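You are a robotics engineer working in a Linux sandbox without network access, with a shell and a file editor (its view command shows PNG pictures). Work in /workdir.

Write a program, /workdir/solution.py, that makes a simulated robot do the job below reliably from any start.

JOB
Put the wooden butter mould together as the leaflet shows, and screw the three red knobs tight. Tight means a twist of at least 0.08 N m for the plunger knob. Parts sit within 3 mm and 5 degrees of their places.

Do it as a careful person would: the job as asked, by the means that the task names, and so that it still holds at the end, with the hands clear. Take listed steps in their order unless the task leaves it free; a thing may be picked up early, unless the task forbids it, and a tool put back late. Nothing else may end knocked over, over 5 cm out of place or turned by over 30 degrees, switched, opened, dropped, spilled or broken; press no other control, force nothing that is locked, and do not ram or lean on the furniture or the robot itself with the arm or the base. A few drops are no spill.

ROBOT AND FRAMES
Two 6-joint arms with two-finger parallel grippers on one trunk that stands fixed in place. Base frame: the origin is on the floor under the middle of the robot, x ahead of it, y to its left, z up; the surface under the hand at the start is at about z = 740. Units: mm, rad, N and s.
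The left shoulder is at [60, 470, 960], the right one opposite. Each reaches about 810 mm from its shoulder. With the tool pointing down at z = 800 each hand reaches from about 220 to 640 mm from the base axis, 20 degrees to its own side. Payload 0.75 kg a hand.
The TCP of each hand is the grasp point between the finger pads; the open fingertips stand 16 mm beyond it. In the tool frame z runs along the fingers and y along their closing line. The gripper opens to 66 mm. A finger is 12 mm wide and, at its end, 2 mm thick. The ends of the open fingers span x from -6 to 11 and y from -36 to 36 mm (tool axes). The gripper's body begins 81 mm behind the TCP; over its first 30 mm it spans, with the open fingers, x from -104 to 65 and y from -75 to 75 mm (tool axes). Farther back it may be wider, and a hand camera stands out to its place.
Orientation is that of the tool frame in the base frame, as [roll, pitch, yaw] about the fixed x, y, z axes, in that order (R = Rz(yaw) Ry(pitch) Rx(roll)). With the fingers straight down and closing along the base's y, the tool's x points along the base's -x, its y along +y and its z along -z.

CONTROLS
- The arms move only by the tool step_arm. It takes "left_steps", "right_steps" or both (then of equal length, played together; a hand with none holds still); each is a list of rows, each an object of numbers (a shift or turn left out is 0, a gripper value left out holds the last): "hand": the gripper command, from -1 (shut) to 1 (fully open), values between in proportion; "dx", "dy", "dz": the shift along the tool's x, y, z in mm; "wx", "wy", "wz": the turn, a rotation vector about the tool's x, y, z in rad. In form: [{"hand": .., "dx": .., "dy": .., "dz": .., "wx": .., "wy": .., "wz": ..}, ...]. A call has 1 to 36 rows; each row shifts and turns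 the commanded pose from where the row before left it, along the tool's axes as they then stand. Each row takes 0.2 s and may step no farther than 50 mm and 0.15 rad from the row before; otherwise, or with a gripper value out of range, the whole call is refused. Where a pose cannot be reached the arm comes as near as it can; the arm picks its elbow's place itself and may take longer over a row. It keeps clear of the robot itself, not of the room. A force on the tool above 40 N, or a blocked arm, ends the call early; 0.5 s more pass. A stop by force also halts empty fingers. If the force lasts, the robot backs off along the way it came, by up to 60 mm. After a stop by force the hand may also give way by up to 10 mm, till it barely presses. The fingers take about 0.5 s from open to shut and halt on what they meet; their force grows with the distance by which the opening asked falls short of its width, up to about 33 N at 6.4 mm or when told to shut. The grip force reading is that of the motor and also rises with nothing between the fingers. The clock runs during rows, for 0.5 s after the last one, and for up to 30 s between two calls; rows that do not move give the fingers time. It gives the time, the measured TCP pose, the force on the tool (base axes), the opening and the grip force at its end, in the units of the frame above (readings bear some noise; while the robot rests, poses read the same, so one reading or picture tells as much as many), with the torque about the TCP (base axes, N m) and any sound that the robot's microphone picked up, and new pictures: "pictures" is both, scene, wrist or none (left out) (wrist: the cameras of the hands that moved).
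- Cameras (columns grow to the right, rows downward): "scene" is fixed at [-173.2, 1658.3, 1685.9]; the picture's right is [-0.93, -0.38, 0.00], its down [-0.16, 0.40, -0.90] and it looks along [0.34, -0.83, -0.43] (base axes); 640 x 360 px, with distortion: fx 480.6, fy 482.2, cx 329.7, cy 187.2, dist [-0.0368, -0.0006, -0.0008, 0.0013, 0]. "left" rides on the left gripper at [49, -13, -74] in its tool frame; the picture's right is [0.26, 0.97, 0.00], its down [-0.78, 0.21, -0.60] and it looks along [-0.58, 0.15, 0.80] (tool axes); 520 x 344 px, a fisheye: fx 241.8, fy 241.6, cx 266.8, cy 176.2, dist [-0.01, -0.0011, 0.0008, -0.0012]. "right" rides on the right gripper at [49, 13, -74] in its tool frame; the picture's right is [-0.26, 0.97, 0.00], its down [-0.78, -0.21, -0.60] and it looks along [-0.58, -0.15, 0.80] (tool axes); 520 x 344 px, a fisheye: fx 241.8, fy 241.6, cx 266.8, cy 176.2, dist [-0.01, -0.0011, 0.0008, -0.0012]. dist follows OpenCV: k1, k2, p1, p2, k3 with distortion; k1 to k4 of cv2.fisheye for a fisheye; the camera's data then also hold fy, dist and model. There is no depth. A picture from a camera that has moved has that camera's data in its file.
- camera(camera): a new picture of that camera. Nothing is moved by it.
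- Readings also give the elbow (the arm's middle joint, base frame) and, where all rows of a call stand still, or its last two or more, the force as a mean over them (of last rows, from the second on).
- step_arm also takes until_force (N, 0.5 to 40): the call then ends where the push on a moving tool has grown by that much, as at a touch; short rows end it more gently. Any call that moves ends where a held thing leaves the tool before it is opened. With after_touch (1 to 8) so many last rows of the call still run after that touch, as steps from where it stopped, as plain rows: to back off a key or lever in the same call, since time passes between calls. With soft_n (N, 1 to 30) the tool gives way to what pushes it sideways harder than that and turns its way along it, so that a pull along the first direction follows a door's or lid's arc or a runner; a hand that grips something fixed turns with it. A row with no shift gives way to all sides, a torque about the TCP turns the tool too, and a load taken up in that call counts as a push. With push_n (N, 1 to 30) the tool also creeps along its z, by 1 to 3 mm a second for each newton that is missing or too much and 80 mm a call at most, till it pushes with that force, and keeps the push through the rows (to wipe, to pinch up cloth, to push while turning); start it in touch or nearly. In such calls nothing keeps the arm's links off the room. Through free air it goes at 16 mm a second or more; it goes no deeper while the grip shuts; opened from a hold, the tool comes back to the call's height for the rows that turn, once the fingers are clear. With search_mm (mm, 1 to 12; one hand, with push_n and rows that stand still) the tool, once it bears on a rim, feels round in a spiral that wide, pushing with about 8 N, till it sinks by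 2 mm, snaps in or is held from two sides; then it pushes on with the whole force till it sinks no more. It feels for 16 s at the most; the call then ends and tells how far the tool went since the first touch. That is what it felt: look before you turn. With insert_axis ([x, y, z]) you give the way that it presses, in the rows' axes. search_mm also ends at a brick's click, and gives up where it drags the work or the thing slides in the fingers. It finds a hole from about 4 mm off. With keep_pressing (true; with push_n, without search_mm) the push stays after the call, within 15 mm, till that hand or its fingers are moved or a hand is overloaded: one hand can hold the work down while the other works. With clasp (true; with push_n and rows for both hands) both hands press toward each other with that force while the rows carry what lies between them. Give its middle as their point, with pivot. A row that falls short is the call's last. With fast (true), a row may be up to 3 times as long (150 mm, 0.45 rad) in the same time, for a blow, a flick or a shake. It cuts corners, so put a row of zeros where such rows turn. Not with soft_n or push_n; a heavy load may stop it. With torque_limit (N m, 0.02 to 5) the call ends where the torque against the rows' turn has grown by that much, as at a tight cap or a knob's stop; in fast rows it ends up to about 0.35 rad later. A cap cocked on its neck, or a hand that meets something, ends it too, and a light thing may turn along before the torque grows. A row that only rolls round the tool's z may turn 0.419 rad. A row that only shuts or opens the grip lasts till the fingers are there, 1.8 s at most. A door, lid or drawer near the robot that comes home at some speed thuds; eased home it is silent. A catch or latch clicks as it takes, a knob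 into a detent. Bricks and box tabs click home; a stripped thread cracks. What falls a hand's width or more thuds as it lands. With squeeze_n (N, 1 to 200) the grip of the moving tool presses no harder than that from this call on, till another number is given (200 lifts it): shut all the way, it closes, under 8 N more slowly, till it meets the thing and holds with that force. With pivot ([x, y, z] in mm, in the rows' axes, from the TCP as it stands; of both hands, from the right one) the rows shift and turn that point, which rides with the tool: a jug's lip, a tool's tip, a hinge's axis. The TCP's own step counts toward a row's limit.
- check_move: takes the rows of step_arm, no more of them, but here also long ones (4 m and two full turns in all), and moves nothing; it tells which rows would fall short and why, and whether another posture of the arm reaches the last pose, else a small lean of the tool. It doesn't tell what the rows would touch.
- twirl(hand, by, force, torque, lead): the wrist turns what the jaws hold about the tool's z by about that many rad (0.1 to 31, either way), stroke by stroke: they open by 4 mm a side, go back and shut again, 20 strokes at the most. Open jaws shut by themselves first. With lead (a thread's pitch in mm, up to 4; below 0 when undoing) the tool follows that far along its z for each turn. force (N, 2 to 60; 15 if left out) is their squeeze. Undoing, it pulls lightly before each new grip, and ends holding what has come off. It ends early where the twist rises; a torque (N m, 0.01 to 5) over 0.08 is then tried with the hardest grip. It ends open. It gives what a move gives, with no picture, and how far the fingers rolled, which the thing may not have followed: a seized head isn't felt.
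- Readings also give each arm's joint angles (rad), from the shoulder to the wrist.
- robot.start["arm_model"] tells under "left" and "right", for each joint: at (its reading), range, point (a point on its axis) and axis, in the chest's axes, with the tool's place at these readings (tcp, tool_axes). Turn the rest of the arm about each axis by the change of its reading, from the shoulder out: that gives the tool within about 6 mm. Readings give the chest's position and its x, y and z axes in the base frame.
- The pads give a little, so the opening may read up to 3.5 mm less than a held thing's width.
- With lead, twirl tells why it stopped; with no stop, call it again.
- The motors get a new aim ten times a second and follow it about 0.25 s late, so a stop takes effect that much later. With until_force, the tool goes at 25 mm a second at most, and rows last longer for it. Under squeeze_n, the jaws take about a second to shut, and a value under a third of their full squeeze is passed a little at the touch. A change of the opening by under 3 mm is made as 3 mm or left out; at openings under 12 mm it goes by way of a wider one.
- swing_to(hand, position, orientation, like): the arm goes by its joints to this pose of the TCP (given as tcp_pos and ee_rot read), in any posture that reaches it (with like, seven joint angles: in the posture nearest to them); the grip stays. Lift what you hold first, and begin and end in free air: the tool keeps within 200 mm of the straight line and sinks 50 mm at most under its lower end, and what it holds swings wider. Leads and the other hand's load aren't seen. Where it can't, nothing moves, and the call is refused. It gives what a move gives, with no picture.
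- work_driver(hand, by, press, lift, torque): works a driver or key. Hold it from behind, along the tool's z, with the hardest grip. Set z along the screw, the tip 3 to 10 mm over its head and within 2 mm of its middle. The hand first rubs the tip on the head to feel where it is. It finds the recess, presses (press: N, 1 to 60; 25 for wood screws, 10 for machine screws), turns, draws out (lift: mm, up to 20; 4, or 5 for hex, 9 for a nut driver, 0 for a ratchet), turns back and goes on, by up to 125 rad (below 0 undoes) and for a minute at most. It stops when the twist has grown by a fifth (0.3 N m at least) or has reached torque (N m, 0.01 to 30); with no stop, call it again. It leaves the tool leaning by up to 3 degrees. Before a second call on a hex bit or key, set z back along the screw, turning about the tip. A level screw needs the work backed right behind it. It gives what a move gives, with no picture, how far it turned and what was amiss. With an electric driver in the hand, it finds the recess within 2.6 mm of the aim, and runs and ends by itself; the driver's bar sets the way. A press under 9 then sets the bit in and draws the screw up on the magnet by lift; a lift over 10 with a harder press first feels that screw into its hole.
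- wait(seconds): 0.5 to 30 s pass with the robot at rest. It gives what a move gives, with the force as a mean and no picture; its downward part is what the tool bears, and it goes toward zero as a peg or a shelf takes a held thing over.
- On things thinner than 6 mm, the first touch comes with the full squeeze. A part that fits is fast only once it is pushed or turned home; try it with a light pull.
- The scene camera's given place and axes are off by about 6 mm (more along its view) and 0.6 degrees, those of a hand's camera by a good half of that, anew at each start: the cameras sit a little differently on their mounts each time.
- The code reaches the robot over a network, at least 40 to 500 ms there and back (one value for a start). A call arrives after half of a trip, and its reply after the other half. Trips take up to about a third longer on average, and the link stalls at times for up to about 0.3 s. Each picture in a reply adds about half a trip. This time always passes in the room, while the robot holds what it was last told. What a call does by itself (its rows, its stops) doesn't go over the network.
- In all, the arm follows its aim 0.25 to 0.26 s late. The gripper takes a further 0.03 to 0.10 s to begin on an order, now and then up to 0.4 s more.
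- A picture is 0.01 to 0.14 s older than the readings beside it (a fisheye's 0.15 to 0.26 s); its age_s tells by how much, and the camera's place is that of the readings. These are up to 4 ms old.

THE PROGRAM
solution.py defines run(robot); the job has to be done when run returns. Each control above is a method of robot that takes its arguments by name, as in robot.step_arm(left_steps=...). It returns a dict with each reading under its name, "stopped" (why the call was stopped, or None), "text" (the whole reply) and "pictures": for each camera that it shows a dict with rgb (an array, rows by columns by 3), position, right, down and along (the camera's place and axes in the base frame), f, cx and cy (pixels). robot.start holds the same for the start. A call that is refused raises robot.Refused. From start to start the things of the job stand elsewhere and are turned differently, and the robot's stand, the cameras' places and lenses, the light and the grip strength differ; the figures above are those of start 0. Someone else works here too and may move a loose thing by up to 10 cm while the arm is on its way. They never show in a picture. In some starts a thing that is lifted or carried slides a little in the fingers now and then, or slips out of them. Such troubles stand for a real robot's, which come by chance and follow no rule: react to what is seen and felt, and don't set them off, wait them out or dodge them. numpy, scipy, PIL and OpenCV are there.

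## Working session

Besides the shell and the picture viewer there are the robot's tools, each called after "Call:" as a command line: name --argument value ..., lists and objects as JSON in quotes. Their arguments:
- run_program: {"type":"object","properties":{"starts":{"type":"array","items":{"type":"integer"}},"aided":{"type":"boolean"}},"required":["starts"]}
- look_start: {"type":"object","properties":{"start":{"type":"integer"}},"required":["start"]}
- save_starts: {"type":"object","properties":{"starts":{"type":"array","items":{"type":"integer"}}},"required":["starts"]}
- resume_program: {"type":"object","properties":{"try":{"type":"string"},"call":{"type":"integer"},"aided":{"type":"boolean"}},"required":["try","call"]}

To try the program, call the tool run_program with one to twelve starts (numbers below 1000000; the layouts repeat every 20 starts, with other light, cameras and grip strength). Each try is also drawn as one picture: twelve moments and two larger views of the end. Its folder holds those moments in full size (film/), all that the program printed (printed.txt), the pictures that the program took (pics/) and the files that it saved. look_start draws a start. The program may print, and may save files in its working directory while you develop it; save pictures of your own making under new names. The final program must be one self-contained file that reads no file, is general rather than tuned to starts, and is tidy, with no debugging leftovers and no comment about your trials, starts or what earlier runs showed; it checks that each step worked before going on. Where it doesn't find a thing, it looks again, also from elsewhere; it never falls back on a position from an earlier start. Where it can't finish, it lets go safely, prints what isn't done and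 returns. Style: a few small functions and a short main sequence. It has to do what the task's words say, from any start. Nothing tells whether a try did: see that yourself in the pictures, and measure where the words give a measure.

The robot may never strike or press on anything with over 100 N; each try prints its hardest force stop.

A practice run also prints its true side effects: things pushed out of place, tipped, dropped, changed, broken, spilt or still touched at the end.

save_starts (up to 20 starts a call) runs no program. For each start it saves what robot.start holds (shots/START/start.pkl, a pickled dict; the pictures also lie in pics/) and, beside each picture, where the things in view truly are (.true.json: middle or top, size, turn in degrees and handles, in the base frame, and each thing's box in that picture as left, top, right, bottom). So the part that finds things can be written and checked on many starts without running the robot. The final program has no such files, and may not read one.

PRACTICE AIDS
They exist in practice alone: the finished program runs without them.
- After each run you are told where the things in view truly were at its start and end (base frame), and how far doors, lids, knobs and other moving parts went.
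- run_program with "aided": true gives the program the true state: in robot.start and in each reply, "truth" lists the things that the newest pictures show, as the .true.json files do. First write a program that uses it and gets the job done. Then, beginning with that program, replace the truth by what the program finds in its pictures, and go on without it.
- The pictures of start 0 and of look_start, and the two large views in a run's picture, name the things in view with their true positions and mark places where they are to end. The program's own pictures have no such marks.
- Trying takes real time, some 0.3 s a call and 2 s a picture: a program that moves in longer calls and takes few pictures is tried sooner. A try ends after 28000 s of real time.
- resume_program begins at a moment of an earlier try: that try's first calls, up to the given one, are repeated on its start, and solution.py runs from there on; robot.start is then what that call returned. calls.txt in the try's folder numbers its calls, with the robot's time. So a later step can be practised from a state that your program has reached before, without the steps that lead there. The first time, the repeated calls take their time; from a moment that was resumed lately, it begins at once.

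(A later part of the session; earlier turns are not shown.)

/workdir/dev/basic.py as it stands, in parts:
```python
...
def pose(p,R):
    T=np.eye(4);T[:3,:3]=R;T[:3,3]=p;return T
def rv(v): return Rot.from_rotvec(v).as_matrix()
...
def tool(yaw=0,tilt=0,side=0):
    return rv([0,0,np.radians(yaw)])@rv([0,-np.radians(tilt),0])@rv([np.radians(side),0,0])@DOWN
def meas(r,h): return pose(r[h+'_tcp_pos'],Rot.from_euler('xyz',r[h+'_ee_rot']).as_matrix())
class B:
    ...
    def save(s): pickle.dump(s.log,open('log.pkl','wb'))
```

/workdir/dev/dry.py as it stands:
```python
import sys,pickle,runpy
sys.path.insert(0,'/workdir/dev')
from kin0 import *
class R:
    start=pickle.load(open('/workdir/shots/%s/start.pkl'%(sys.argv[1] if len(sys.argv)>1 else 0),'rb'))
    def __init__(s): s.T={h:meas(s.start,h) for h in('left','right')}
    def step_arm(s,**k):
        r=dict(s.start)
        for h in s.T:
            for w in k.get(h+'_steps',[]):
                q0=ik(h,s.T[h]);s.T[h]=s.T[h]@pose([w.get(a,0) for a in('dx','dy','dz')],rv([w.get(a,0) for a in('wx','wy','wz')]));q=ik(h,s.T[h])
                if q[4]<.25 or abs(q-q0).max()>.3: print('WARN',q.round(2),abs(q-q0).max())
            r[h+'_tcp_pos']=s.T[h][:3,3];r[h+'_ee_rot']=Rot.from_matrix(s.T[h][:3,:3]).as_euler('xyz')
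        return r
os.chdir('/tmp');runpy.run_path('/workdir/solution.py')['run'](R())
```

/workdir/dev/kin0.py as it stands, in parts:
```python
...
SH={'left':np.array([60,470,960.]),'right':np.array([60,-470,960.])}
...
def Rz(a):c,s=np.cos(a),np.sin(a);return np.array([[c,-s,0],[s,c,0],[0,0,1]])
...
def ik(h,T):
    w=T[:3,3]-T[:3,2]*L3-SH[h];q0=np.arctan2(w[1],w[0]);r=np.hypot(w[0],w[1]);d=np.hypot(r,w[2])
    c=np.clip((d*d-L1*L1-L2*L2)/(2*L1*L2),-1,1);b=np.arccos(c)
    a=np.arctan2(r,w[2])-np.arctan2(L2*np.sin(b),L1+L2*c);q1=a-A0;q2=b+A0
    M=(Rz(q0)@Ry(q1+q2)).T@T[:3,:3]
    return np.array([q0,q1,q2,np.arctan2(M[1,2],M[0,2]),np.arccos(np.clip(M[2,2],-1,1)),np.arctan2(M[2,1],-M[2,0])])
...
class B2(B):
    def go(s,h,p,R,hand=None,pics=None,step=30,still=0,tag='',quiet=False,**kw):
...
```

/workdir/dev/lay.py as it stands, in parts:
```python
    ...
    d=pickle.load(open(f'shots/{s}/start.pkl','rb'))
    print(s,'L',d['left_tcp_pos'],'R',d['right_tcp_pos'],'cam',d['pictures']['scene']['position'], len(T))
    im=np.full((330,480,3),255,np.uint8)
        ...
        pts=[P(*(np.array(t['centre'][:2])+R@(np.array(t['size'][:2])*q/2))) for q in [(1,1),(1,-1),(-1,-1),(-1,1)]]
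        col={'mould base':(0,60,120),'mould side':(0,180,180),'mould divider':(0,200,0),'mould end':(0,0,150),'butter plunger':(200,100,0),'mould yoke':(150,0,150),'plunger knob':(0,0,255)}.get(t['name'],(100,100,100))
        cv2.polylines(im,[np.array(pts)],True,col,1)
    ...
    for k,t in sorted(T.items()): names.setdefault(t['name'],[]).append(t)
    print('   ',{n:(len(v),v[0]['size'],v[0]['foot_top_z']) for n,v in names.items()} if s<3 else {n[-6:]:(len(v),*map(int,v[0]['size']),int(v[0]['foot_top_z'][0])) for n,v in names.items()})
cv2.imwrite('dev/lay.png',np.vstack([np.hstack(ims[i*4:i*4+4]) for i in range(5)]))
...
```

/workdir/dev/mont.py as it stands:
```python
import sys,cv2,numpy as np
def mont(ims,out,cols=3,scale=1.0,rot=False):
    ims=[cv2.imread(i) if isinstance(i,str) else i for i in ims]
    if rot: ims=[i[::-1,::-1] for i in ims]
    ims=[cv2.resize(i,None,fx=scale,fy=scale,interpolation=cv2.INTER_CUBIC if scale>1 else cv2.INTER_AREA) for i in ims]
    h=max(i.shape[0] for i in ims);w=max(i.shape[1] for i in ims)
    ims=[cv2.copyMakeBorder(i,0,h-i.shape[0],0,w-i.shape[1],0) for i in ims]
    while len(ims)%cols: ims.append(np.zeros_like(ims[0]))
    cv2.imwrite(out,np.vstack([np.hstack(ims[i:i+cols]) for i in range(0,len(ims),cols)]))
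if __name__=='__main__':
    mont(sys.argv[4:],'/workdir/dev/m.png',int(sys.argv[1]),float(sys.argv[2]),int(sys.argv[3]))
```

View /workdir/dev/m.png

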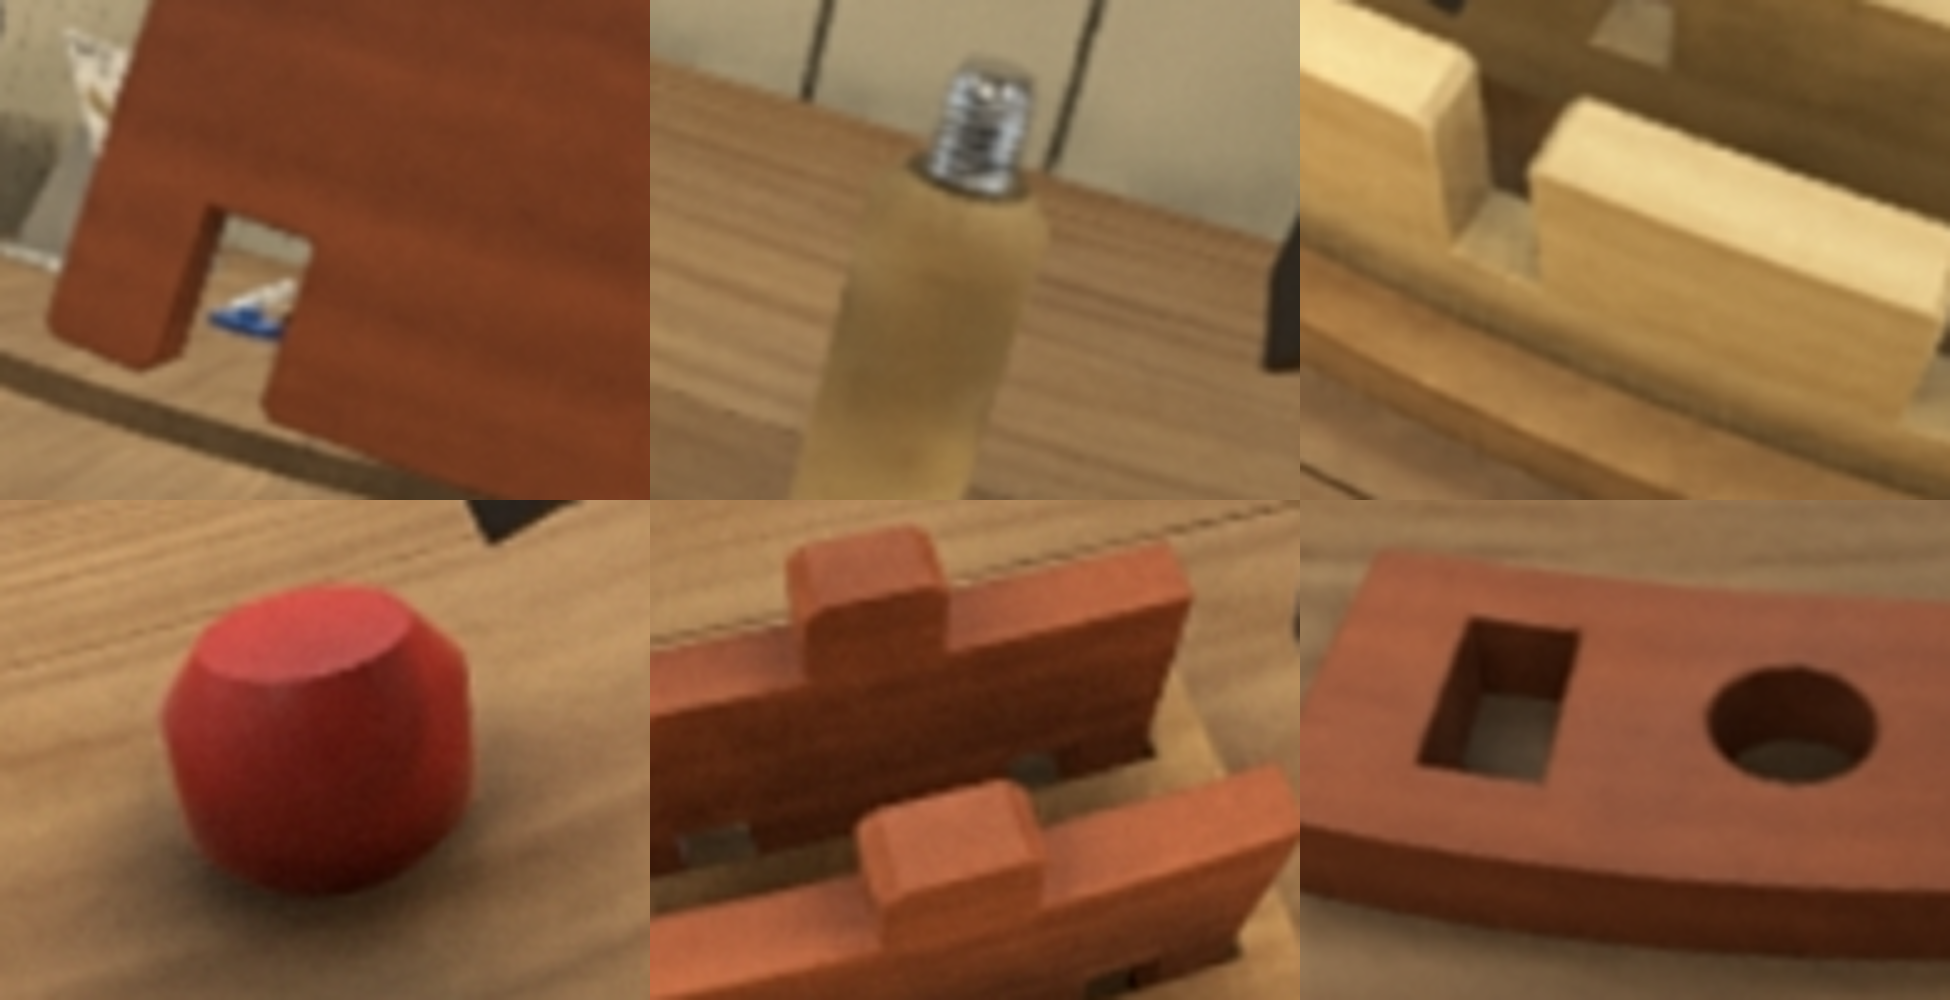

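```bash
cd /workdir/dev; cat > vis0.py <<'E'
from kin0 import *
import cv2
from mont import mont
inv=np.linalg.inv
def unit(v): return v/np.maximum(np.linalg.norm(v,axis=-1,keepdims=True),1e-12)
def apply(T,p): return np.asarray(p,float)@T[:3,:3].T+T[:3,3]
def at(x=0,y=0,z=0,yaw=0): return pose([x,y,z],Rz(yaw))
def twist(v): return pose(v[:3],rv(v[3:]))
def untwist(T): return np.r_[T[:3,3],Rot.from_matrix(T[:3,:3]).as_rotvec()]
def edge(a,b,n1,n2,sharp=1,step=2.513):
    a,b=np.array(a,float),np.array(b,float);n=max(1,int(np.linalg.norm(b-a)/step+.3))
    p=a+np.outer((np.arange(n)+.5)/n,b-a)
    return np.c_[p,np.tile(np.r_[unit(b-a),n1,n2,sharp],(n,1))]
def prism(out,lo,hi,floor=-1):
    out=np.array(out,float);d=unit(np.roll(out,-1,0)-out);N=np.c_[d[:,1],-d[:,0],0*d[:,0]];E=[]
    for i,(a,b) in enumerate(zip(out,np.roll(out,-1,0))):
        E+=[edge([*a,hi],[*b,hi],N[i],[0,0,1]),edge([*a,lo],[*b,lo],N[i],[0,0,floor]),edge([*a,lo],[*a,hi],N[i],N[i-1],N[i]@N[i-1]<.3)]
    return np.vstack(E)
def upright(E):
    return np.c_[(E[:,:12].reshape(-1,3)@np.array([[1,0,0],[0,0,1],[0,-1,0.]])).reshape(-1,12),E[:,12]]
def lathe(prof,sharp=(),n=40):
    prof=np.array(prof,float);d=unit(np.diff(prof,axis=0));N=np.c_[d[:,1],0*d[:,0],-d[:,0]];P=np.c_[prof[:,0],0*prof[:,0],prof[:,1]];E=[]
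    for i in range(1,len(N)):
        E.append(np.r_[P[i],0,1,0,N[i-1],N[i],i in sharp][None])
        if abs(N[i,0])>.1:E.append(edge(P[i],P[i+1],Rz(np.pi/n)@N[i],Rz(-np.pi/n)@N[i],0))
    E=np.vstack(E)
    return np.vstack([np.c_[(E[:,:12].reshape(-1,3)@Rz(2*np.pi*k/n)).reshape(-1,12),E[:,12]] for k in range(n)])
def rect(a,b,x=0,y=0): return [(x-a,y-b),(x+a,y-b),(x+a,y+b),(x-a,y+b)]
def circle(r,x=0,n=24): return [(x+r*np.cos(t),r*np.sin(t)) for t in np.arange(n)*2*np.pi/n]
def box(a,b,lo,hi,x=0,y=0): return [[x-a,y-b,lo],[x+a,y+b,hi]]
def notch(x,w,z,d,c):
    s=np.sign(d);return [(x-s*(w+c),z),(x-s*w,z+s*c),(x-s*w,z+d),(x+s*w,z+d),(x+s*w,z+s*c),(x+s*(w+c),z)]
P0=dict(bh=23,gy=32,gw=7,gl=116,gd=8, sh=56,s1=32,s2=96,sw=7,sd=24,sc=2,st=6,sl=115, dh=49,dx=32,dw=7,dd=24,dl=53, eh=66,et=81,tw=11,
 yh=12,yw=22,yr=9.5,y1=64,y2=96,ya=7,yb=12, pw=24,ph=12,pr=8,p1=70,p2=77,pr2=6,sr=4,p3=89, k0=12,k1=6,k2=18,k3=11,kr=16,rw=7.5,rl=55,rL=117)
def shapes(p):
    g=type('G',(),p);S={}
    S['mould base']=(np.vstack([prism(rect(140,65),0,g.bh)]+[prism(rect(g.gl,g.gw,0,y)[::-1],g.bh-g.gd,g.bh,1) for y in(-g.gy,g.gy)]),
      [box(140,65,0,g.bh-g.gd),box(140,g.gy-g.gw,0,g.bh)]+[box(140,(65-g.gy-g.gw)/2,0,g.bh,0,s*(65+g.gy+g.gw)/2) for s in(1,-1)]+[box((140-g.gl)/2,65,0,g.bh,s*(140+g.gl)/2) for s in(1,-1)])
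    xs=[g.s2,g.s1,-g.s1,-g.s2];e=[g.sl+g.sw]+xs+[-g.sl-g.sw]
    S['mould side']=(upright(prism([(-g.sl,0),(g.sl,0),(g.sl,g.sh)]+sum([notch(x,g.sw,g.sh,-g.sd,g.sc) for x in xs],[])+[(-g.sl,g.sh)],-g.st,g.st)),
      [box(g.sl,g.st,0,g.sh-g.sd)]+[box((a-b)/2-g.sw,g.st,0,g.sh,(a+b)/2) for a,b in zip(e,e[1:])])
    bot=[(-g.dl,0)]+notch(-g.dx,g.dw,0,g.dd,2)+notch(g.dx,g.dw,0,g.dd,2)+[(g.dl,0)];legs=[box(g.dx-g.dw,6,0,30)]+[box((g.dl-g.dx-g.dw)/2,6,0,30,s*(g.dl+g.dx+g.dw)/2) for s in(1,-1)]
    S['mould divider']=(upright(prism(bot+[(g.dl,g.dh),(-g.dl,g.dh)],-g.st,g.st)),legs+[box(g.dl,6,g.dd,g.dh)])
    S['mould end']=(upright(prism(bot+[(g.dl,g.eh),(g.tw,g.eh),(g.tw,g.et-2),(g.tw-2,g.et),(2-g.tw,g.et),(-g.tw,g.et-2),(-g.tw,g.eh),(-g.dl,g.eh)],-g.st,g.st)),legs+[box(g.dl,6,g.dd,g.eh),box(g.tw,6,50,g.et)])
    S['mould yoke']=(np.vstack([prism(rect(115,g.yw),0,g.yh)]+[prism(o[::-1],0,g.yh) for o in [circle(g.yr,x) for x in(-g.y1,0,g.y1)]+[rect(g.ya,g.yb,x) for x in(-g.y2,g.y2)]]),[box(115,g.yw,0,g.yh)])
    S['butter plunger']=(np.vstack([prism(rect(g.pw,g.pw),0,g.ph),lathe([(0,g.ph),(g.pr,g.ph),(g.pr,g.p1),(g.pr2,g.p2),(g.sr,g.p2),(g.sr,g.p3),(0,g.p3)])]),[box(g.pw,g.pw,0,g.ph),box(6,6,0,g.p1),box(7.6,3,0,g.p1),box(3,7.6,0,g.p1)])
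    S['plunger knob']=(lathe([(0,0),(g.k0,0),(g.kr,g.k1),(g.kr,g.k2),(g.k3,26),(0,26)],[4]),[box(11,11,g.k1,g.k2)])
    S['short draining rack']=(np.vstack([prism(rect(67,85),0,20)]+[prism(rect(g.rl,g.rw,0,y)[::-1],8,20,1) for y in(-66,-22,22,66)]),[box(67,85,0,20)])
    S['long draining rack']=(np.vstack([prism(rect(130,40),0,20)]+[prism(rect(g.rL,g.rw,0,y)[::-1],8,20,1) for y in(-21,21)]),[box(130,40,0,20)])
    return {k:(e,np.array(b,float)) for k,(e,b) in S.items()}
class Pic:
    def __init__(s,d):
        s.rgb=np.asarray(d['rgb']);s.f=np.array([d['f'],d['fy']]);s.c=np.array([d['cx'],d['cy']]);s.k=np.array(d['dist'])
        U,_,V=np.linalg.svd(np.array([d['right'],d['down'],d['along']]).T);s.T=pose(d['position'],U@V);s.T0=s.T.copy()
        s.im=cv2.GaussianBlur(s.rgb.astype(np.float32),(0,0),.6)
        b=cv2.GaussianBlur(s.im,(0,0),1.2);dark=((b[...,0]-b[...,2]<8+.16*b[...,0])&(b.max(2)<95)).astype(np.uint8)
        dark=cv2.morphologyEx(dark,cv2.MORPH_OPEN,np.ones((3,3)));n,l,st,_=cv2.connectedComponentsWithStats(dark)
        s.free=cv2.dilate(((st[l,4]>1500)&(dark>0)).astype(np.uint8),np.ones((11,11)))==0;s.free[:4]=s.free[-4:]=False;s.free[:,:4]=s.free[:,-4:]=False
    def project(s,p):
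        r=np.maximum(np.hypot(p[...,0],p[...,1]),1e-9);t=np.arctan2(r,p[...,2]);t2=t*t
        return p[...,:2]*(t*(1+t2*(s.k[0]+t2*(s.k[1]+t2*(s.k[2]+t2*s.k[3]))))/r)[...,None]*s.f+s.c
    def inside(s,u):
        u=np.clip(np.round(u).astype(int),0,np.array(s.free.shape[::-1])-1);return s.free[u[...,1],u[...,0]]
def hidden(eye,P,things):
    out=np.zeros(len(P),bool)
    for (E,Bx),T in things:
        Ti=inv(T);p=apply(Ti,P);d=unit(apply(Ti,eye)-p);d[abs(d)<1e-9]=1e-9
        a=(Bx[None,:,0]+.35-p[:,None])/d[:,None];b=(Bx[None,:,1]-.35-p[:,None])/d[:,None]
        near=np.minimum(a,b).max(2);far=np.maximum(a,b).min(2);out|=((far>near)&(far>1.)).any(1)
    return out
def visible(pic,i,things):
    (E,_),T=things[i];eye=pic.T[:3,3];v=unit(apply(inv(T),eye)-E[:,:3]);f1=(v*E[:,6:9]).sum(1)>0;f2=(v*E[:,9:12]).sum(1)>0
    idx=np.nonzero((f1!=f2)|(f1&(E[:,12]>0)))[0];P=apply(T,E[idx,:3]);c=apply(inv(pic.T),P)
    ok=pic.inside(pic.project(c))&(c[:,2]>5);idx=idx[ok]
    return idx[~hidden(eye,P[ok],things)]
def normals(pic,C,E):
    u=pic.project(apply(C,E[:,:3]));t=unit(pic.project(apply(C,E[:,:3]+.1*E[:,3:6]))-u);return u,np.c_[-t[:,1],t[:,0]]
def peaks(pic,u,n,R):
    o=np.arange(-R-1,R+1.01,.5);t=np.c_[-n[:,1],n[:,0]];prof=0
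    for a in(-1.2,0,1.2):
        m=(u[:,None]+o[None,:,None]*n[:,None]+a*t[:,None]).astype(np.float32);prof=prof+cv2.remap(pic.im,m[...,0],m[...,1],cv2.INTER_CUBIC,borderMode=cv2.BORDER_REPLICATE)/3
    g=np.linalg.norm(prof[:,4:]-prof[:,:-4],axis=2);o=o[3:-3];a,b,c=g[:,:-2],g[:,1:-1],g[:,2:]
    pk=(b>a)&(b>=c);pos=o+.25*(a-c)/np.minimum(a-2*b+c,-1e-6)*pk
    st=b/(np.linalg.norm(prof[:,3:-3],axis=2)+40)
    return pos,pk*st**2/(st**2+.07**2)
def coarse(pic,things,use,R=26):
    U=[];N=[]
    for i in use:
        idx=visible(pic,i,things);u,n=normals(pic,inv(pic.T)@things[i][1],things[i][0][0][idx]);U.append(u);N.append(n)
    U=np.vstack(U);N=np.vstack(N)
    L=np.log(cv2.GaussianBlur(pic.im,(0,0),1)+20);gx=cv2.Sobel(L,-1,1,0)/8;gy=cv2.Sobel(L,-1,0,1)/8
    G=np.array([cv2.GaussianBlur(np.minimum(np.linalg.norm(gx*np.cos(a)+gy*np.sin(a),axis=2),.12)*pic.free,(0,0),1.5) for a in np.arange(8)*np.pi/8])
    b=np.round(np.arctan2(N[:,1],N[:,0])/np.pi*8).astype(int)%8
    d=(U-pic.c)/pic.f;t=np.linalg.norm(d,axis=1);ray=np.c_[unit(d)*np.sin(t)[:,None],np.cos(t)]
    g=np.arange(-R,R+1,2)/242;W=np.array(np.meshgrid(g,g,np.radians([-4,-2,0,2,4]))).reshape(3,-1).T
    k=np.random.RandomState(0).permutation(len(U))[:400]
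    u=np.clip(np.round(pic.project(np.einsum('nj,wjk->wnk',ray[k],rv(W)))).astype(int),0,[519,343])
    sc=G[b[k],u[...,1],u[...,0]].mean(1);pic.T=pic.T@pose([0,0,0],rv(W[sc.argmax()]))
def lonely(U,N,d=2.6):
    from scipy.spatial import cKDTree
    pr=cKDTree(U).query_pairs(4.,output_type='ndarray');a,b=pr.T;off=abs(((U[a]-U[b])*N[a]).sum(1))
    bad=(abs((N[a]*N[b]).sum(1))>.9)&(off<d)&(off>.5);ok=np.ones(len(U),bool);ok[pr[bad].ravel()]=False;return ok
def match(pos,st,r,sig):
    w=st*np.exp(-.5*((pos-r[:,None])/sig)**2);s=w.sum(1)
    return (w*pos).sum(1)/(s+1e-9)-r,s/(s+.3)
def fitcam(pic,things,use,sigs=(4,3,2,1.3,.8)):
    for sig in sigs:
        E=np.vstack([np.c_[apply(things[i][1],e[:,:3]),e[:,3:6]@things[i][1][:3,:3].T] for i in use for e in [things[i][0][0][visible(pic,i,things)]]])
        u,n=normals(pic,inv(pic.T),E);pos,st=peaks(pic,u,n,2*sig+2)
        if sig<1.5: st=st*lonely(u,n)[:,None]
        f=lambda T:((pic.project(apply(inv(T),E[:,:3]))-u)*n).sum(1)
        for it in range(5):
            r=f(pic.T);J=np.array([(f(pic.T@twist(d*1e-5))-r)/1e-5 for d in np.eye(6)]).T
            e,w=match(pos,st,r,sig);w=w/sig**2;Pr=np.diag([1/8**2]*3+[1/.07**2]*3)*4
            pic.T=pic.T@twist(np.linalg.solve(J.T@(J*w[:,None])+Pr,J.T@(w*e)-Pr@untwist(inv(pic.T0)@pic.T)))
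    return len(e),(w*sig**2).mean(),np.sqrt((w*e*e).sum()/w.sum())
def draw(pic,things,s=2,use=None):
    im=cv2.resize(pic.rgb[...,::-1],None,fx=s,fy=s,interpolation=cv2.INTER_CUBIC)
    for i in use or range(len(things)):
        u=pic.project(apply(inv(pic.T)@things[i][1],things[i][0][0][visible(pic,i,things),:3]))
        for x,y in (u+.5)*s-.5: cv2.circle(im,(int(x*8),int(y*8)),6,(255,255,0),-1,cv2.LINE_AA,3)
    return im
def truth_things(tr,S): return [(S[t['name']],at(*t['centre'][:2],t['foot_top_z'][0],np.radians(t['yaw']))) for t in tr if t['name'] in S]
E
cat > c1.py <<'E'
from vis0 import *
np.set_printoptions(precision=2,suppress=True,linewidth=200)
S=shapes(P0);V=[];ims=[]
L4=pickle.load(open('../runs/004_start0/log.pkl','rb'));L7=pickle.load(open('../runs/007_start0/log.pkl','rb'))
tr=L4[0][3]['truth']+[dict(name='long draining rack',centre=[527,406],foot_top_z=[740],yaw=-92)]
tr=[t for t in tr if t['centre'][0]!=265]
th=truth_things(tr,S)
for tag,h,T,r in L4[1:6]+L4[22:32]+L4[34:37]+L7[1:20]:
    if not r['pictures']: continue
    p=Pic(r['pictures'][h]);use=list(range(len(th)));coarse(p,th,use);q=fitcam(p,th,use)
    M=meas(r,h);Tt=p.T@inv(p.T0)@M;d=untwist(inv(M)@Tt)
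    print(len(V),tag,h,np.array(q),'tool',d[:3],np.degrees(d[3:]),'world',M[:3,:3]@d[:3],np.degrees(M[:3,:3]@d[3:]))
    V.append((p,h,r));ims.append(draw(p,th))
pickle.dump((V,tr),open('c1.pkl','wb'))
mont([ims[i] for i in(2,6,12,19,23,31)],'m.png',2,.9,True)
E
time python3 c1.py
```

```text
0 base left [2804.      0.53    0.57] tool [5.02 5.46 0.36] [ 3.78 -0.44 -1.13] world [ 0.31  7.4  -0.48] [-3.    2.38  1.05]
1 base left [2035.      0.48    0.6 ] tool [3.64 4.84 0.2 ] [ 3.26  0.89 -1.24] world [-1.23  5.93 -0.26] [-2.58  2.2   1.21]
2 base left [1663.      0.52    0.61] tool [4.17 6.25 0.65] [ 2.31  0.73 -2.47] world [-0.99  7.33 -1.48] [-2.16  1.83  1.99]
3 base left [1910.      0.47    0.52] tool [3.23 2.52 0.8 ] [ 1.11 -3.02 -1.32] world [ 3.65  1.86 -0.8 ] [-2.28  2.3   1.28]
4 base left [971.     0.45   0.7 ] tool [ 2.23 -0.14  0.08] [-3.42 -0.86 -1.57] world [ 1.75 -1.38 -0.06] [-1.98  2.93  1.54]
5 knob right [2685.      0.32    0.68] tool [-3.6   7.01 -1.67] [ 0.19 -3.58 -0.8 ] world [1.01 7.81 1.71] [ 1.02 -3.44  0.8 ]
6 knob right [2522.      0.27    0.63] tool [-3.99  5.91 -3.36] [-0.58 -1.9  -2.48] world [1.68 6.91 3.42] [ 1.17 -1.6   2.49]
7 knob right [1325.      0.38    0.63] tool [ 0.88 15.07 -3.43] [-2.02 -3.07 -1.08] world [-2.47 15.09  2.46] [ 1.22 -3.06  1.95]
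8 knob right [1281.      0.37    0.53] tool [ 3.19 16.84 -3.55] [-3.17  1.28 -0.89] world [-4.79 16.84  0.34] [1.57 1.26 2.9 ]
9 rack right [1647.      0.48    0.59] tool [-1.5  14.02 -5.37] [-0.56 -3.56 -0.75] world [-0.39 14.01  5.58] [ 0.24 -3.56  0.89]
10 rack right [2040.     0.4    0.5] tool [ 0.28 16.64 -6.05] [-3.13 -0.59 -0.97] world [-4.17 16.61  4.53] [ 1.74 -0.61  2.77]
11 rack right [1692.      0.48    0.57] tool [-2.73  8.86 -2.38] [ 1.2  -3.7   0.24] world [2.71 8.87 2.36] [-1.19 -3.71 -0.23]
12 rack right [1275.      0.48    0.55] tool [-4.56  7.97 -2.66] [ 1.44 -2.64  0.61] world [4.55 7.99 2.65] [-1.44 -2.64 -0.6 ]
13 rack right [3325.      0.32    0.57] tool [-1.57  0.97 -3.08] [2.59 0.28 0.31] world [-0.29  1.85  3.07] [-1.16 -2.34 -0.25]
14 rack right [2336.      0.39    0.56] tool [-1.03  6.13 -1.86] [1.08 2.52 0.29] world [-4.7  -4.01  2.  ] [-0.8  -2.63 -0.25]
15 div right [3283.      0.42    0.52] tool [-8.92  2.45 -1.18] [2.91 0.84 0.35] world [-2.45  8.93  1.09] [-0.84 -2.91 -0.3 ]
16 div right [2728.      0.48    0.52] tool [-9.73  3.25 -1.41] [ 2.68  0.67 -0.28] world [-3.31  9.71  1.42] [-0.66 -2.68  0.26]
17 div right [2398.      0.41    0.52] tool [-2.86  3.57 -1.83] [ 2.5   0.31 -0.84] world [-3.6   2.84  1.8 ] [-0.31 -2.51  0.83]
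18 yoke left [1386.      0.49    0.6 ] tool [2.67 7.62 1.57] [ 2.17  1.01 -2.34] world [-0.59  7.81 -2.52] [-2.67  1.5   1.36]
19 yoke left [965.     0.51   0.59] tool [ 1.24 12.02 -1.31] [ 1.58  0.96 -2.97] world [ 3.52 11.63  0.33] [-2.23  2.12  1.66]
20 yoke left [1661.      0.42    0.6 ] tool [ 2.73  6.66 -1.86] [ 2.85 -2.57 -1.71] world [5.26 5.12 1.2 ] [-3.44  2.02  1.32]
21 yoke left [1274.      0.4     0.63] tool [ 0.44 12.85 -1.13] [ 1.68  0.54 -3.49] world [ 7.5  10.49  0.63] [-2.25  2.6   1.86]
22 side left [2076.      0.51    0.55] tool [0.9  3.96 0.3 ] [ 3.86  0.69 -1.45] world [-0.91  3.95 -0.34] [-3.83  0.71  1.52]
23 side left [1675.      0.48    0.61] tool [1.86 6.38 0.34] [ 2.34  0.3  -2.98] world [-1.73  6.36 -0.88] [-3.01  0.33  2.3 ]
24 side left [1582.      0.47    0.59] tool [2.35 8.45 0.39] [ 1.12  0.26 -3.55] world [-2.03  8.43 -1.37] [-2.44  0.28  2.81]
25 side left [1812.      0.43    0.54] tool [ 1.47  2.72 -0.55] [ 4.39  1.06 -0.04] world [-1.2   2.73  0.98] [-4.11  1.08  1.51]
26 side left [3724.      0.41    0.56] tool [2.13 2.87 0.41] [ 0.62 -3.47 -2.05] world [ 2.84  2.14 -0.55] [-3.39  0.64  2.17]
27 side left [2154.      0.43    0.62] tool [ 3.03  8.12 -2.74] [ 0.62 -2.38 -2.96] world [3.92 8.09 1.31] [-2.78 -0.24  2.65]
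28 pl left [2724.      0.43    0.53] tool [3.18 0.67 0.87] [ 3.1  -0.6  -1.95] world [-2.02  2.55 -0.87] [-2.76  1.53  1.96]
29 pl left [2582.      0.47    0.5 ] tool [3.4  1.83 0.62] [ 2.62 -0.18 -2.65] world [-1.42  3.57 -0.71] [-2.16  1.61  2.59]
30 pl left [665.     0.51   0.51] tool [13.44  4.4  -6.93] [4.99 1.57 1.16] world [-3.59  8.79 12.56] [-2.77  4.37  1.4 ]
31 pl left [501.     0.49   0.5 ] tool [ 3.58 10.36  4.05] [ 1.5  -0.17 -3.38] world [-0.59 10.27 -5.55] [-3.15 -0.11  1.95]
32 pl left [458.     0.39   0.68] tool [ 1.92 10.83  0.15] [ 0.07  1.46 -3.65] world [-1.35 10.81 -1.52] [-2.35  1.51  2.75]
real	0m31.051s
user	0m28.844s
sys	0m2.365s
```

View /workdir/dev/m.png

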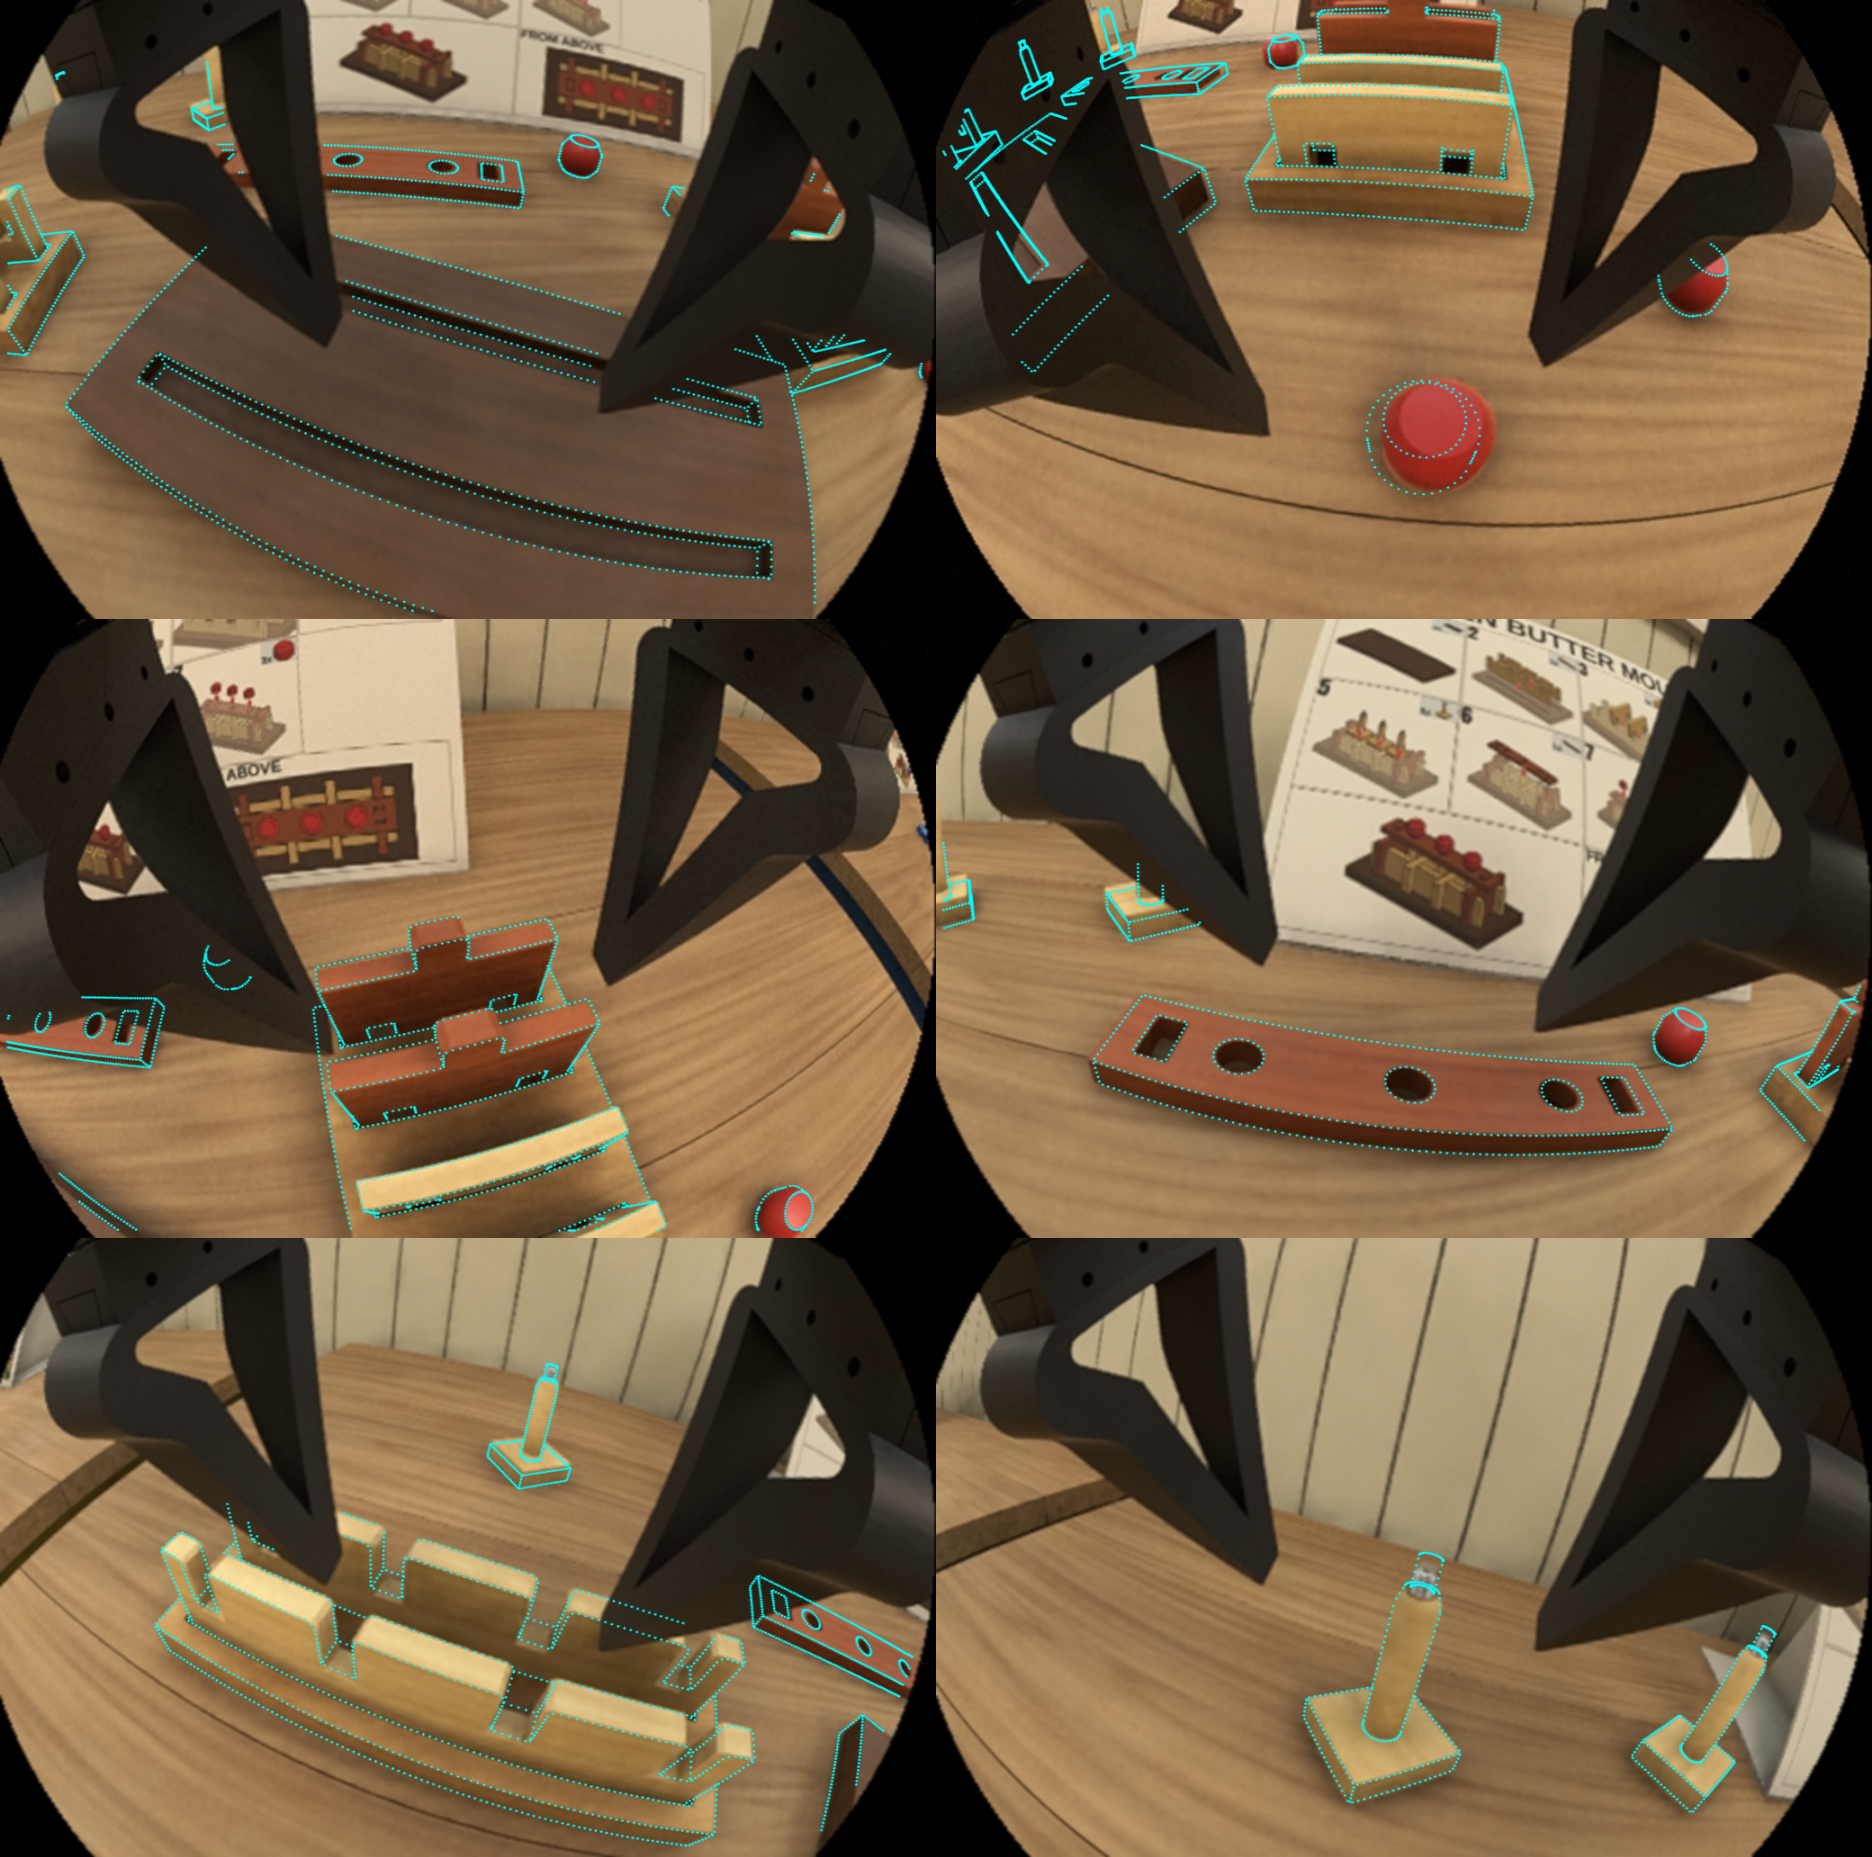

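```bash
cd /workdir; cat > solution.py <<'E'
import sys; sys.path.insert(0,'/workdir/dev')
from kin0 import *
def run(robot):
    b=B2(robot);rs=np.random.RandomState(1)
    try:
        b.go('left',[380,520,1020],tool(0,0));b.go('right',[380,-520,1020],tool(0,0))
        for h,s in(('left',1),('right',-1)):
            for g in(-1,-.6,-.1,.4,1):
                b.go(h,[480,560*s,980],tool(0,0),hand=g,still=4,pics='wrist',tag='open')
            n=0;V=[]
            while len(V)<36:
                p=np.array([rs.uniform(330,680),rs.uniform(-50,420)if s>0 else rs.uniform(-300,100),rs.uniform(875,950)])
                R=rv([*rs.normal(0,.3,2),0])@tool(rs.uniform(-150,150)-45*s);q=ik(h,pose(p,R));w=p-R[:,2]*L3-SH[h]
                if np.linalg.norm(w)>595 or q[4]<.5 or q[4]>1.9 or abs(q[5])>2.6 or R[2,2]>-.75 or (R@[-.58,0,.8])[2]>-.45: continue
                V.append((p,R))
            for p,R in V: b.go(h,p,R,still=4,pics='wrist',tag='cal')
            b.go(h,[380,520*s,1020],tool(0,0))
    finally: b.save(); print(' '*3000)
E
python3 dev/dry.py 2>&1 | grep -A1 'WARN\|Error' | cut -c1-150
```

```text
WARN [ 0.94  0.75  0.93 -0.01  1.65  2.25] 0.32630579889944467
84 cal right cmd [ 335.9 -140.5  903.6] err [-0.  0.  0.] q [ 0.9   0.44  1.49 -0.06  1.38  1.95] op 66.0 None []
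```

Call:
run_program --starts '[1,7,9]' --aided true

```text
start 1: the program ran to its end; ended at 363 s after 89 calls; force stops 0; side effects: none; picture: runs/008_start1/film.png
truly, at the start (base frame, mm): mould base middle [404.0, 88.0, 751.0], turned -24.0 degrees; mould side middle [425.0, 371.0, 776.0], turned -117.0 degrees; mould side middle [462.0, 352.0, 776.0], turned -117.0 degrees; mould divider middle [457.0, -169.0, 772.0], turned -89.0 degrees; mould divider middle [501.0, -169.0, 772.0], turned -89.0 degrees; mould end middle [545.0, -168.0, 788.0], turned -89.0 degrees; mould end middle [589.0, -168.0, 788.0], turned -89.0 degrees; butter plunger middle [691.0, 351.0, 785.0], turned 68.0 degrees; butter plunger middle [722.0, 510.0, 785.0], turned 131.0 degrees; butter plunger middle [652.0, 225.0, 785.0], turned -8.0 degrees; mould yoke middle [631.0, 36.0, 746.0], turned -73.0 degrees; plunger knob middle [358.0, -231.0, 753.0], turned 153.0 degrees; plunger knob middle [636.0, -361.0, 753.0], turned 78.0 degrees; plunger knob middle [717.0, -157.0, 753.0], turned 147.0 degrees; long draining rack middle [444.0, 361.0, 750.0], turned -117.0 degrees; short draining rack middle [523.0, -168.0, 750.0], turned -89.0 degrees
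truly, at the end (base frame, mm): mould base middle [404.0, 88.0, 751.0], turned -24.0 degrees; mould side middle [425.0, 371.0, 776.0], turned -117.0 degrees; mould side middle [462.0, 352.0, 776.0], turned -117.0 degrees; mould divider middle [457.0, -169.0, 772.0], turned -89.0 degrees; mould divider middle [501.0, -169.0, 772.0], turned -89.0 degrees; mould end middle [545.0, -168.0, 788.0], turned -89.0 degrees; mould end middle [589.0, -168.0, 788.0], turned -89.0 degrees; butter plunger middle [691.0, 351.0, 785.0], turned 68.0 degrees; butter plunger middle [722.0, 510.0, 785.0], turned 131.0 degrees; butter plunger middle [688.0, 181.0, 785.0], turned -7.0 degrees; mould yoke middle [631.0, 36.0, 746.0], turned -73.0 degrees; plunger knob middle [358.0, -231.0, 753.0], turned 153.0 degrees; plunger knob middle [636.0, -361.0, 753.0], turned 78.0 degrees; plunger knob middle [717.0, -157.0, 753.0], turned 147.0 degrees; long draining rack middle [444.0, 361.0, 750.0], turned -117.0 degrees

start 7: the program ran to its end; ended at 362 s after 89 calls; force stops 0; side effects: none; picture: runs/008_start7/film.png
truly, at the start (base frame, mm): mould base middle [396.0, 61.0, 751.0], turned -91.0 degrees; mould side middle [413.0, 386.0, 776.0], turned -89.0 degrees; mould side middle [455.0, 387.0, 776.0], turned -89.0 degrees; mould divider middle [428.0, -168.0, 772.0], turned -101.0 degrees; mould divider middle [472.0, -176.0, 772.0], turned -101.0 degrees; mould end middle [515.0, -184.0, 788.0], turned -101.0 degrees; mould end middle [558.0, -192.0, 788.0], turned -101.0 degrees; butter plunger middle [733.0, 487.0, 785.0], turned 16.0 degrees; butter plunger middle [533.0, 354.0, 785.0], turned -90.0 degrees; butter plunger middle [607.0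, 423.0, 785.0], turned -44.0 degrees; mould yoke middle [564.0, 178.0, 746.0], turned -79.0 degrees; plunger knob middle [663.0, -277.0, 753.0], turned -9.0 degrees; plunger knob middle [532.0, -302.0, 753.0], turned -96.0 degrees; plunger knob middle [367.0, -211.0, 753.0], turned 3.0 degrees; short draining rack middle [493.0, -180.0, 750.0], turned -101.0 degrees; long draining rack middle [434.0, 386.0, 750.0], turned -89.0 degrees
truly, at the end (base frame, mm): mould base middle [396.0, 61.0, 751.0], turned -91.0 degrees; mould side middle [413.0, 386.0, 776.0], turned -89.0 degrees; mould side middle [455.0, 387.0, 776.0], turned -89.0 degrees; mould divider middle [428.0, -168.0, 772.0], turned -101.0 degrees; mould divider middle [472.0, -176.0, 772.0], turned -101.0 degrees; mould end middle [515.0, -184.0, 788.0], turned -101.0 degrees; mould end middle [558.0, -192.0, 788.0], turned -101.0 degrees; butter plunger middle [733.0, 487.0, 785.0], turned 16.0 degrees; butter plunger middle [533.0, 354.0, 785.0], turned -90.0 degrees; butter plunger middle [607.0, 423.0, 785.0], turned -44.0 degrees; mould yoke middle [564.0, 178.0, 746.0], turned -79.0 degrees; plunger knob middle [663.0, -277.0, 753.0], turned -9.0 degrees; plunger knob middle [367.0, -211.0, 753.0], turned 3.0 degrees; long draining rack middle [434.0, 386.0, 750.0], turned -89.0 degrees

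start 9: the program ran to its end; ended at 354 s after 89 calls; force stops 0; side effects: none; picture: runs/008_start9/film.png
truly, at the start (base frame, mm): mould base middle [509.0, 35.0, 751.0], turned -88.0 degrees; mould side middle [455.0, 352.0, 776.0], turned -67.0 degrees; mould side middle [493.0, 369.0, 776.0], turned -67.0 degrees; mould divider middle [458.0, -192.0, 772.0], turned -96.0 degrees; mould divider middle [501.0, -197.0, 772.0], turned -96.0 degrees; mould end middle [545.0, -201.0, 788.0], turned -96.0 degrees; mould end middle [589.0, -206.0, 788.0], turned -96.0 degrees; butter plunger middle [701.0, 430.0, 785.0], turned -50.0 degrees; butter plunger middle [647.0, 236.0, 785.0], turned -114.0 degrees; butter plunger middle [346.0, 48.0, 785.0], turned -9.0 degrees; mould yoke middle [638.0, 64.0, 746.0], turned -101.0 degrees; plunger knob middle [331.0, -344.0, 753.0], turned 175.0 degrees; plunger knob middle [510.0, -358.0, 753.0], turned 82.0 degrees; plunger knob middle [663.0, -151.0, 753.0], turned 87.0 degrees; short draining rack middle [523.0, -199.0, 750.0], turned -96.0 degrees; long draining rack middle [474.0, 360.0, 750.0], turned -67.0 degrees
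truly, at the end (base frame, mm): mould base middle [509.0, 35.0, 751.0], turned -88.0 degrees; mould side middle [455.0, 352.0, 776.0], turned -67.0 degrees; mould side middle [493.0, 369.0, 776.0], turned -67.0 degrees; mould divider middle [458.0, -192.0, 772.0], turned -96.0 degrees; mould divider middle [501.0, -197.0, 772.0], turned -96.0 degrees; mould end middle [545.0, -201.0, 788.0], turned -96.0 degrees; mould end middle [589.0, -206.0, 788.0], turned -96.0 degrees; butter plunger middle [701.0, 430.0, 785.0], turned -50.0 degrees; butter plunger middle [647.0, 236.0, 785.0], turned -114.0 degrees; butter plunger middle [346.0, 48.0, 785.0], turned -9.0 degrees; mould yoke middle [638.0, 64.0, 746.0], turned -101.0 degrees; plunger knob middle [331.0, -344.0, 753.0], turned 175.0 degrees; plunger knob middle [510.0, -358.0, 753.0], turned 82.0 degrees; plunger knob middle [663.0, -151.0, 753.0], turned 87.0 degrees; long draining rack middle [474.0, 360.0, 750.0], turned -67.0 degrees; short draining rack middle [523.0, -199.0, 750.0], turned -96.0 degrees
```

```bash
cd /workdir/dev; ls -l --time-style=full-iso ../runs/008*/{solution.py,log.pkl} | awk '{print $7,$9}'; cat > f1.py <<'E'
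from vis0 import *
L=pickle.load(open('../runs/008_start7/log.pkl','rb'))
# finger at +y, y measured from its inner face
BL=[(sx*x,y,z) for sx in(1,-1) for x,y,z in[(3,0,16),(3,2,16),(12,0,-20),(12,18,-20),(23,0,-55),(23,24,-55)]]
HULLS=[BL,[(sx*x,y,z) for sx in(1,-1) for x,y,z in[(23,0,-55),(23,24,-55),(23,0,-62),(23,24,-62),(15,0,-80),(15,30,-80)]]]
exec(open('fing.py').read()) if os.path.exists('fing.py') else 0
def mask(p,C,op):
    m=np.zeros(p.free.shape,np.uint8)
    from scipy.spatial import ConvexHull
    for H in HULLS:
        H=np.array(H,float)
        for s in(1,-1):
            P=(H+[0,op/2,0])*[1,s,1]
            for tri in P[ConvexHull(P).simplices]:
                pts=np.vstack([np.linspace(tri[i-1],tri[i],8) for i in range(3)]);cv2.fillPoly(m,[np.round(p.project(apply(C,pts))).astype(np.int32)],1)
    return m
if __name__=='__main__':
  ims=[]
  for tag,h,T,r in L:
    if tag=='open':
        p=Pic(r['pictures'][h]);C=inv(p.T)@meas(r,h);m=mask(p,C,r[h+'_opening']);im=((p.rgb[...,::-1]/255)**.6*255).astype(np.uint8)
        cv2.drawContours(im,cv2.findContours(m,cv2.RETR_LIST,1)[0],-1,(0,255,0));ims.append(im);print(r[h+'_opening'],inv(C)[:3,3].round(1))
  mont([ims[i] for i in (0,1,4,5,7,9)],'m.png',3,1.25,True)
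E
python3 f1.py
```

```text
00:33:34.855500707 ../runs/008_start1/log.pkl
00:29:18.411806642 ../runs/008_start1/solution.py
00:33:39.783500486 ../runs/008_start7/log.pkl
00:29:18.271378606 ../runs/008_start7/solution.py
00:33:32.475500814 ../runs/008_start9/log.pkl
00:29:18.315899022 ../runs/008_start9/solution.py
0.0 [ 48.8 -12.9 -75. ]
13.0 [ 48.6 -12.7 -75.2]
30.0 [ 48.7 -12.8 -75.1]
46.0 [ 49.1 -13.  -75.3]
65.9 [ 49.  -13.1 -75.2]
0.0 [ 48.5  12.  -74. ]
13.0 [ 48.5  12.2 -73.8]
30.0 [ 48.5  12.2 -73.8]
46.0 [ 48.5  12.2 -73.8]
65.9 [ 48.5  12.2 -73.8]
```

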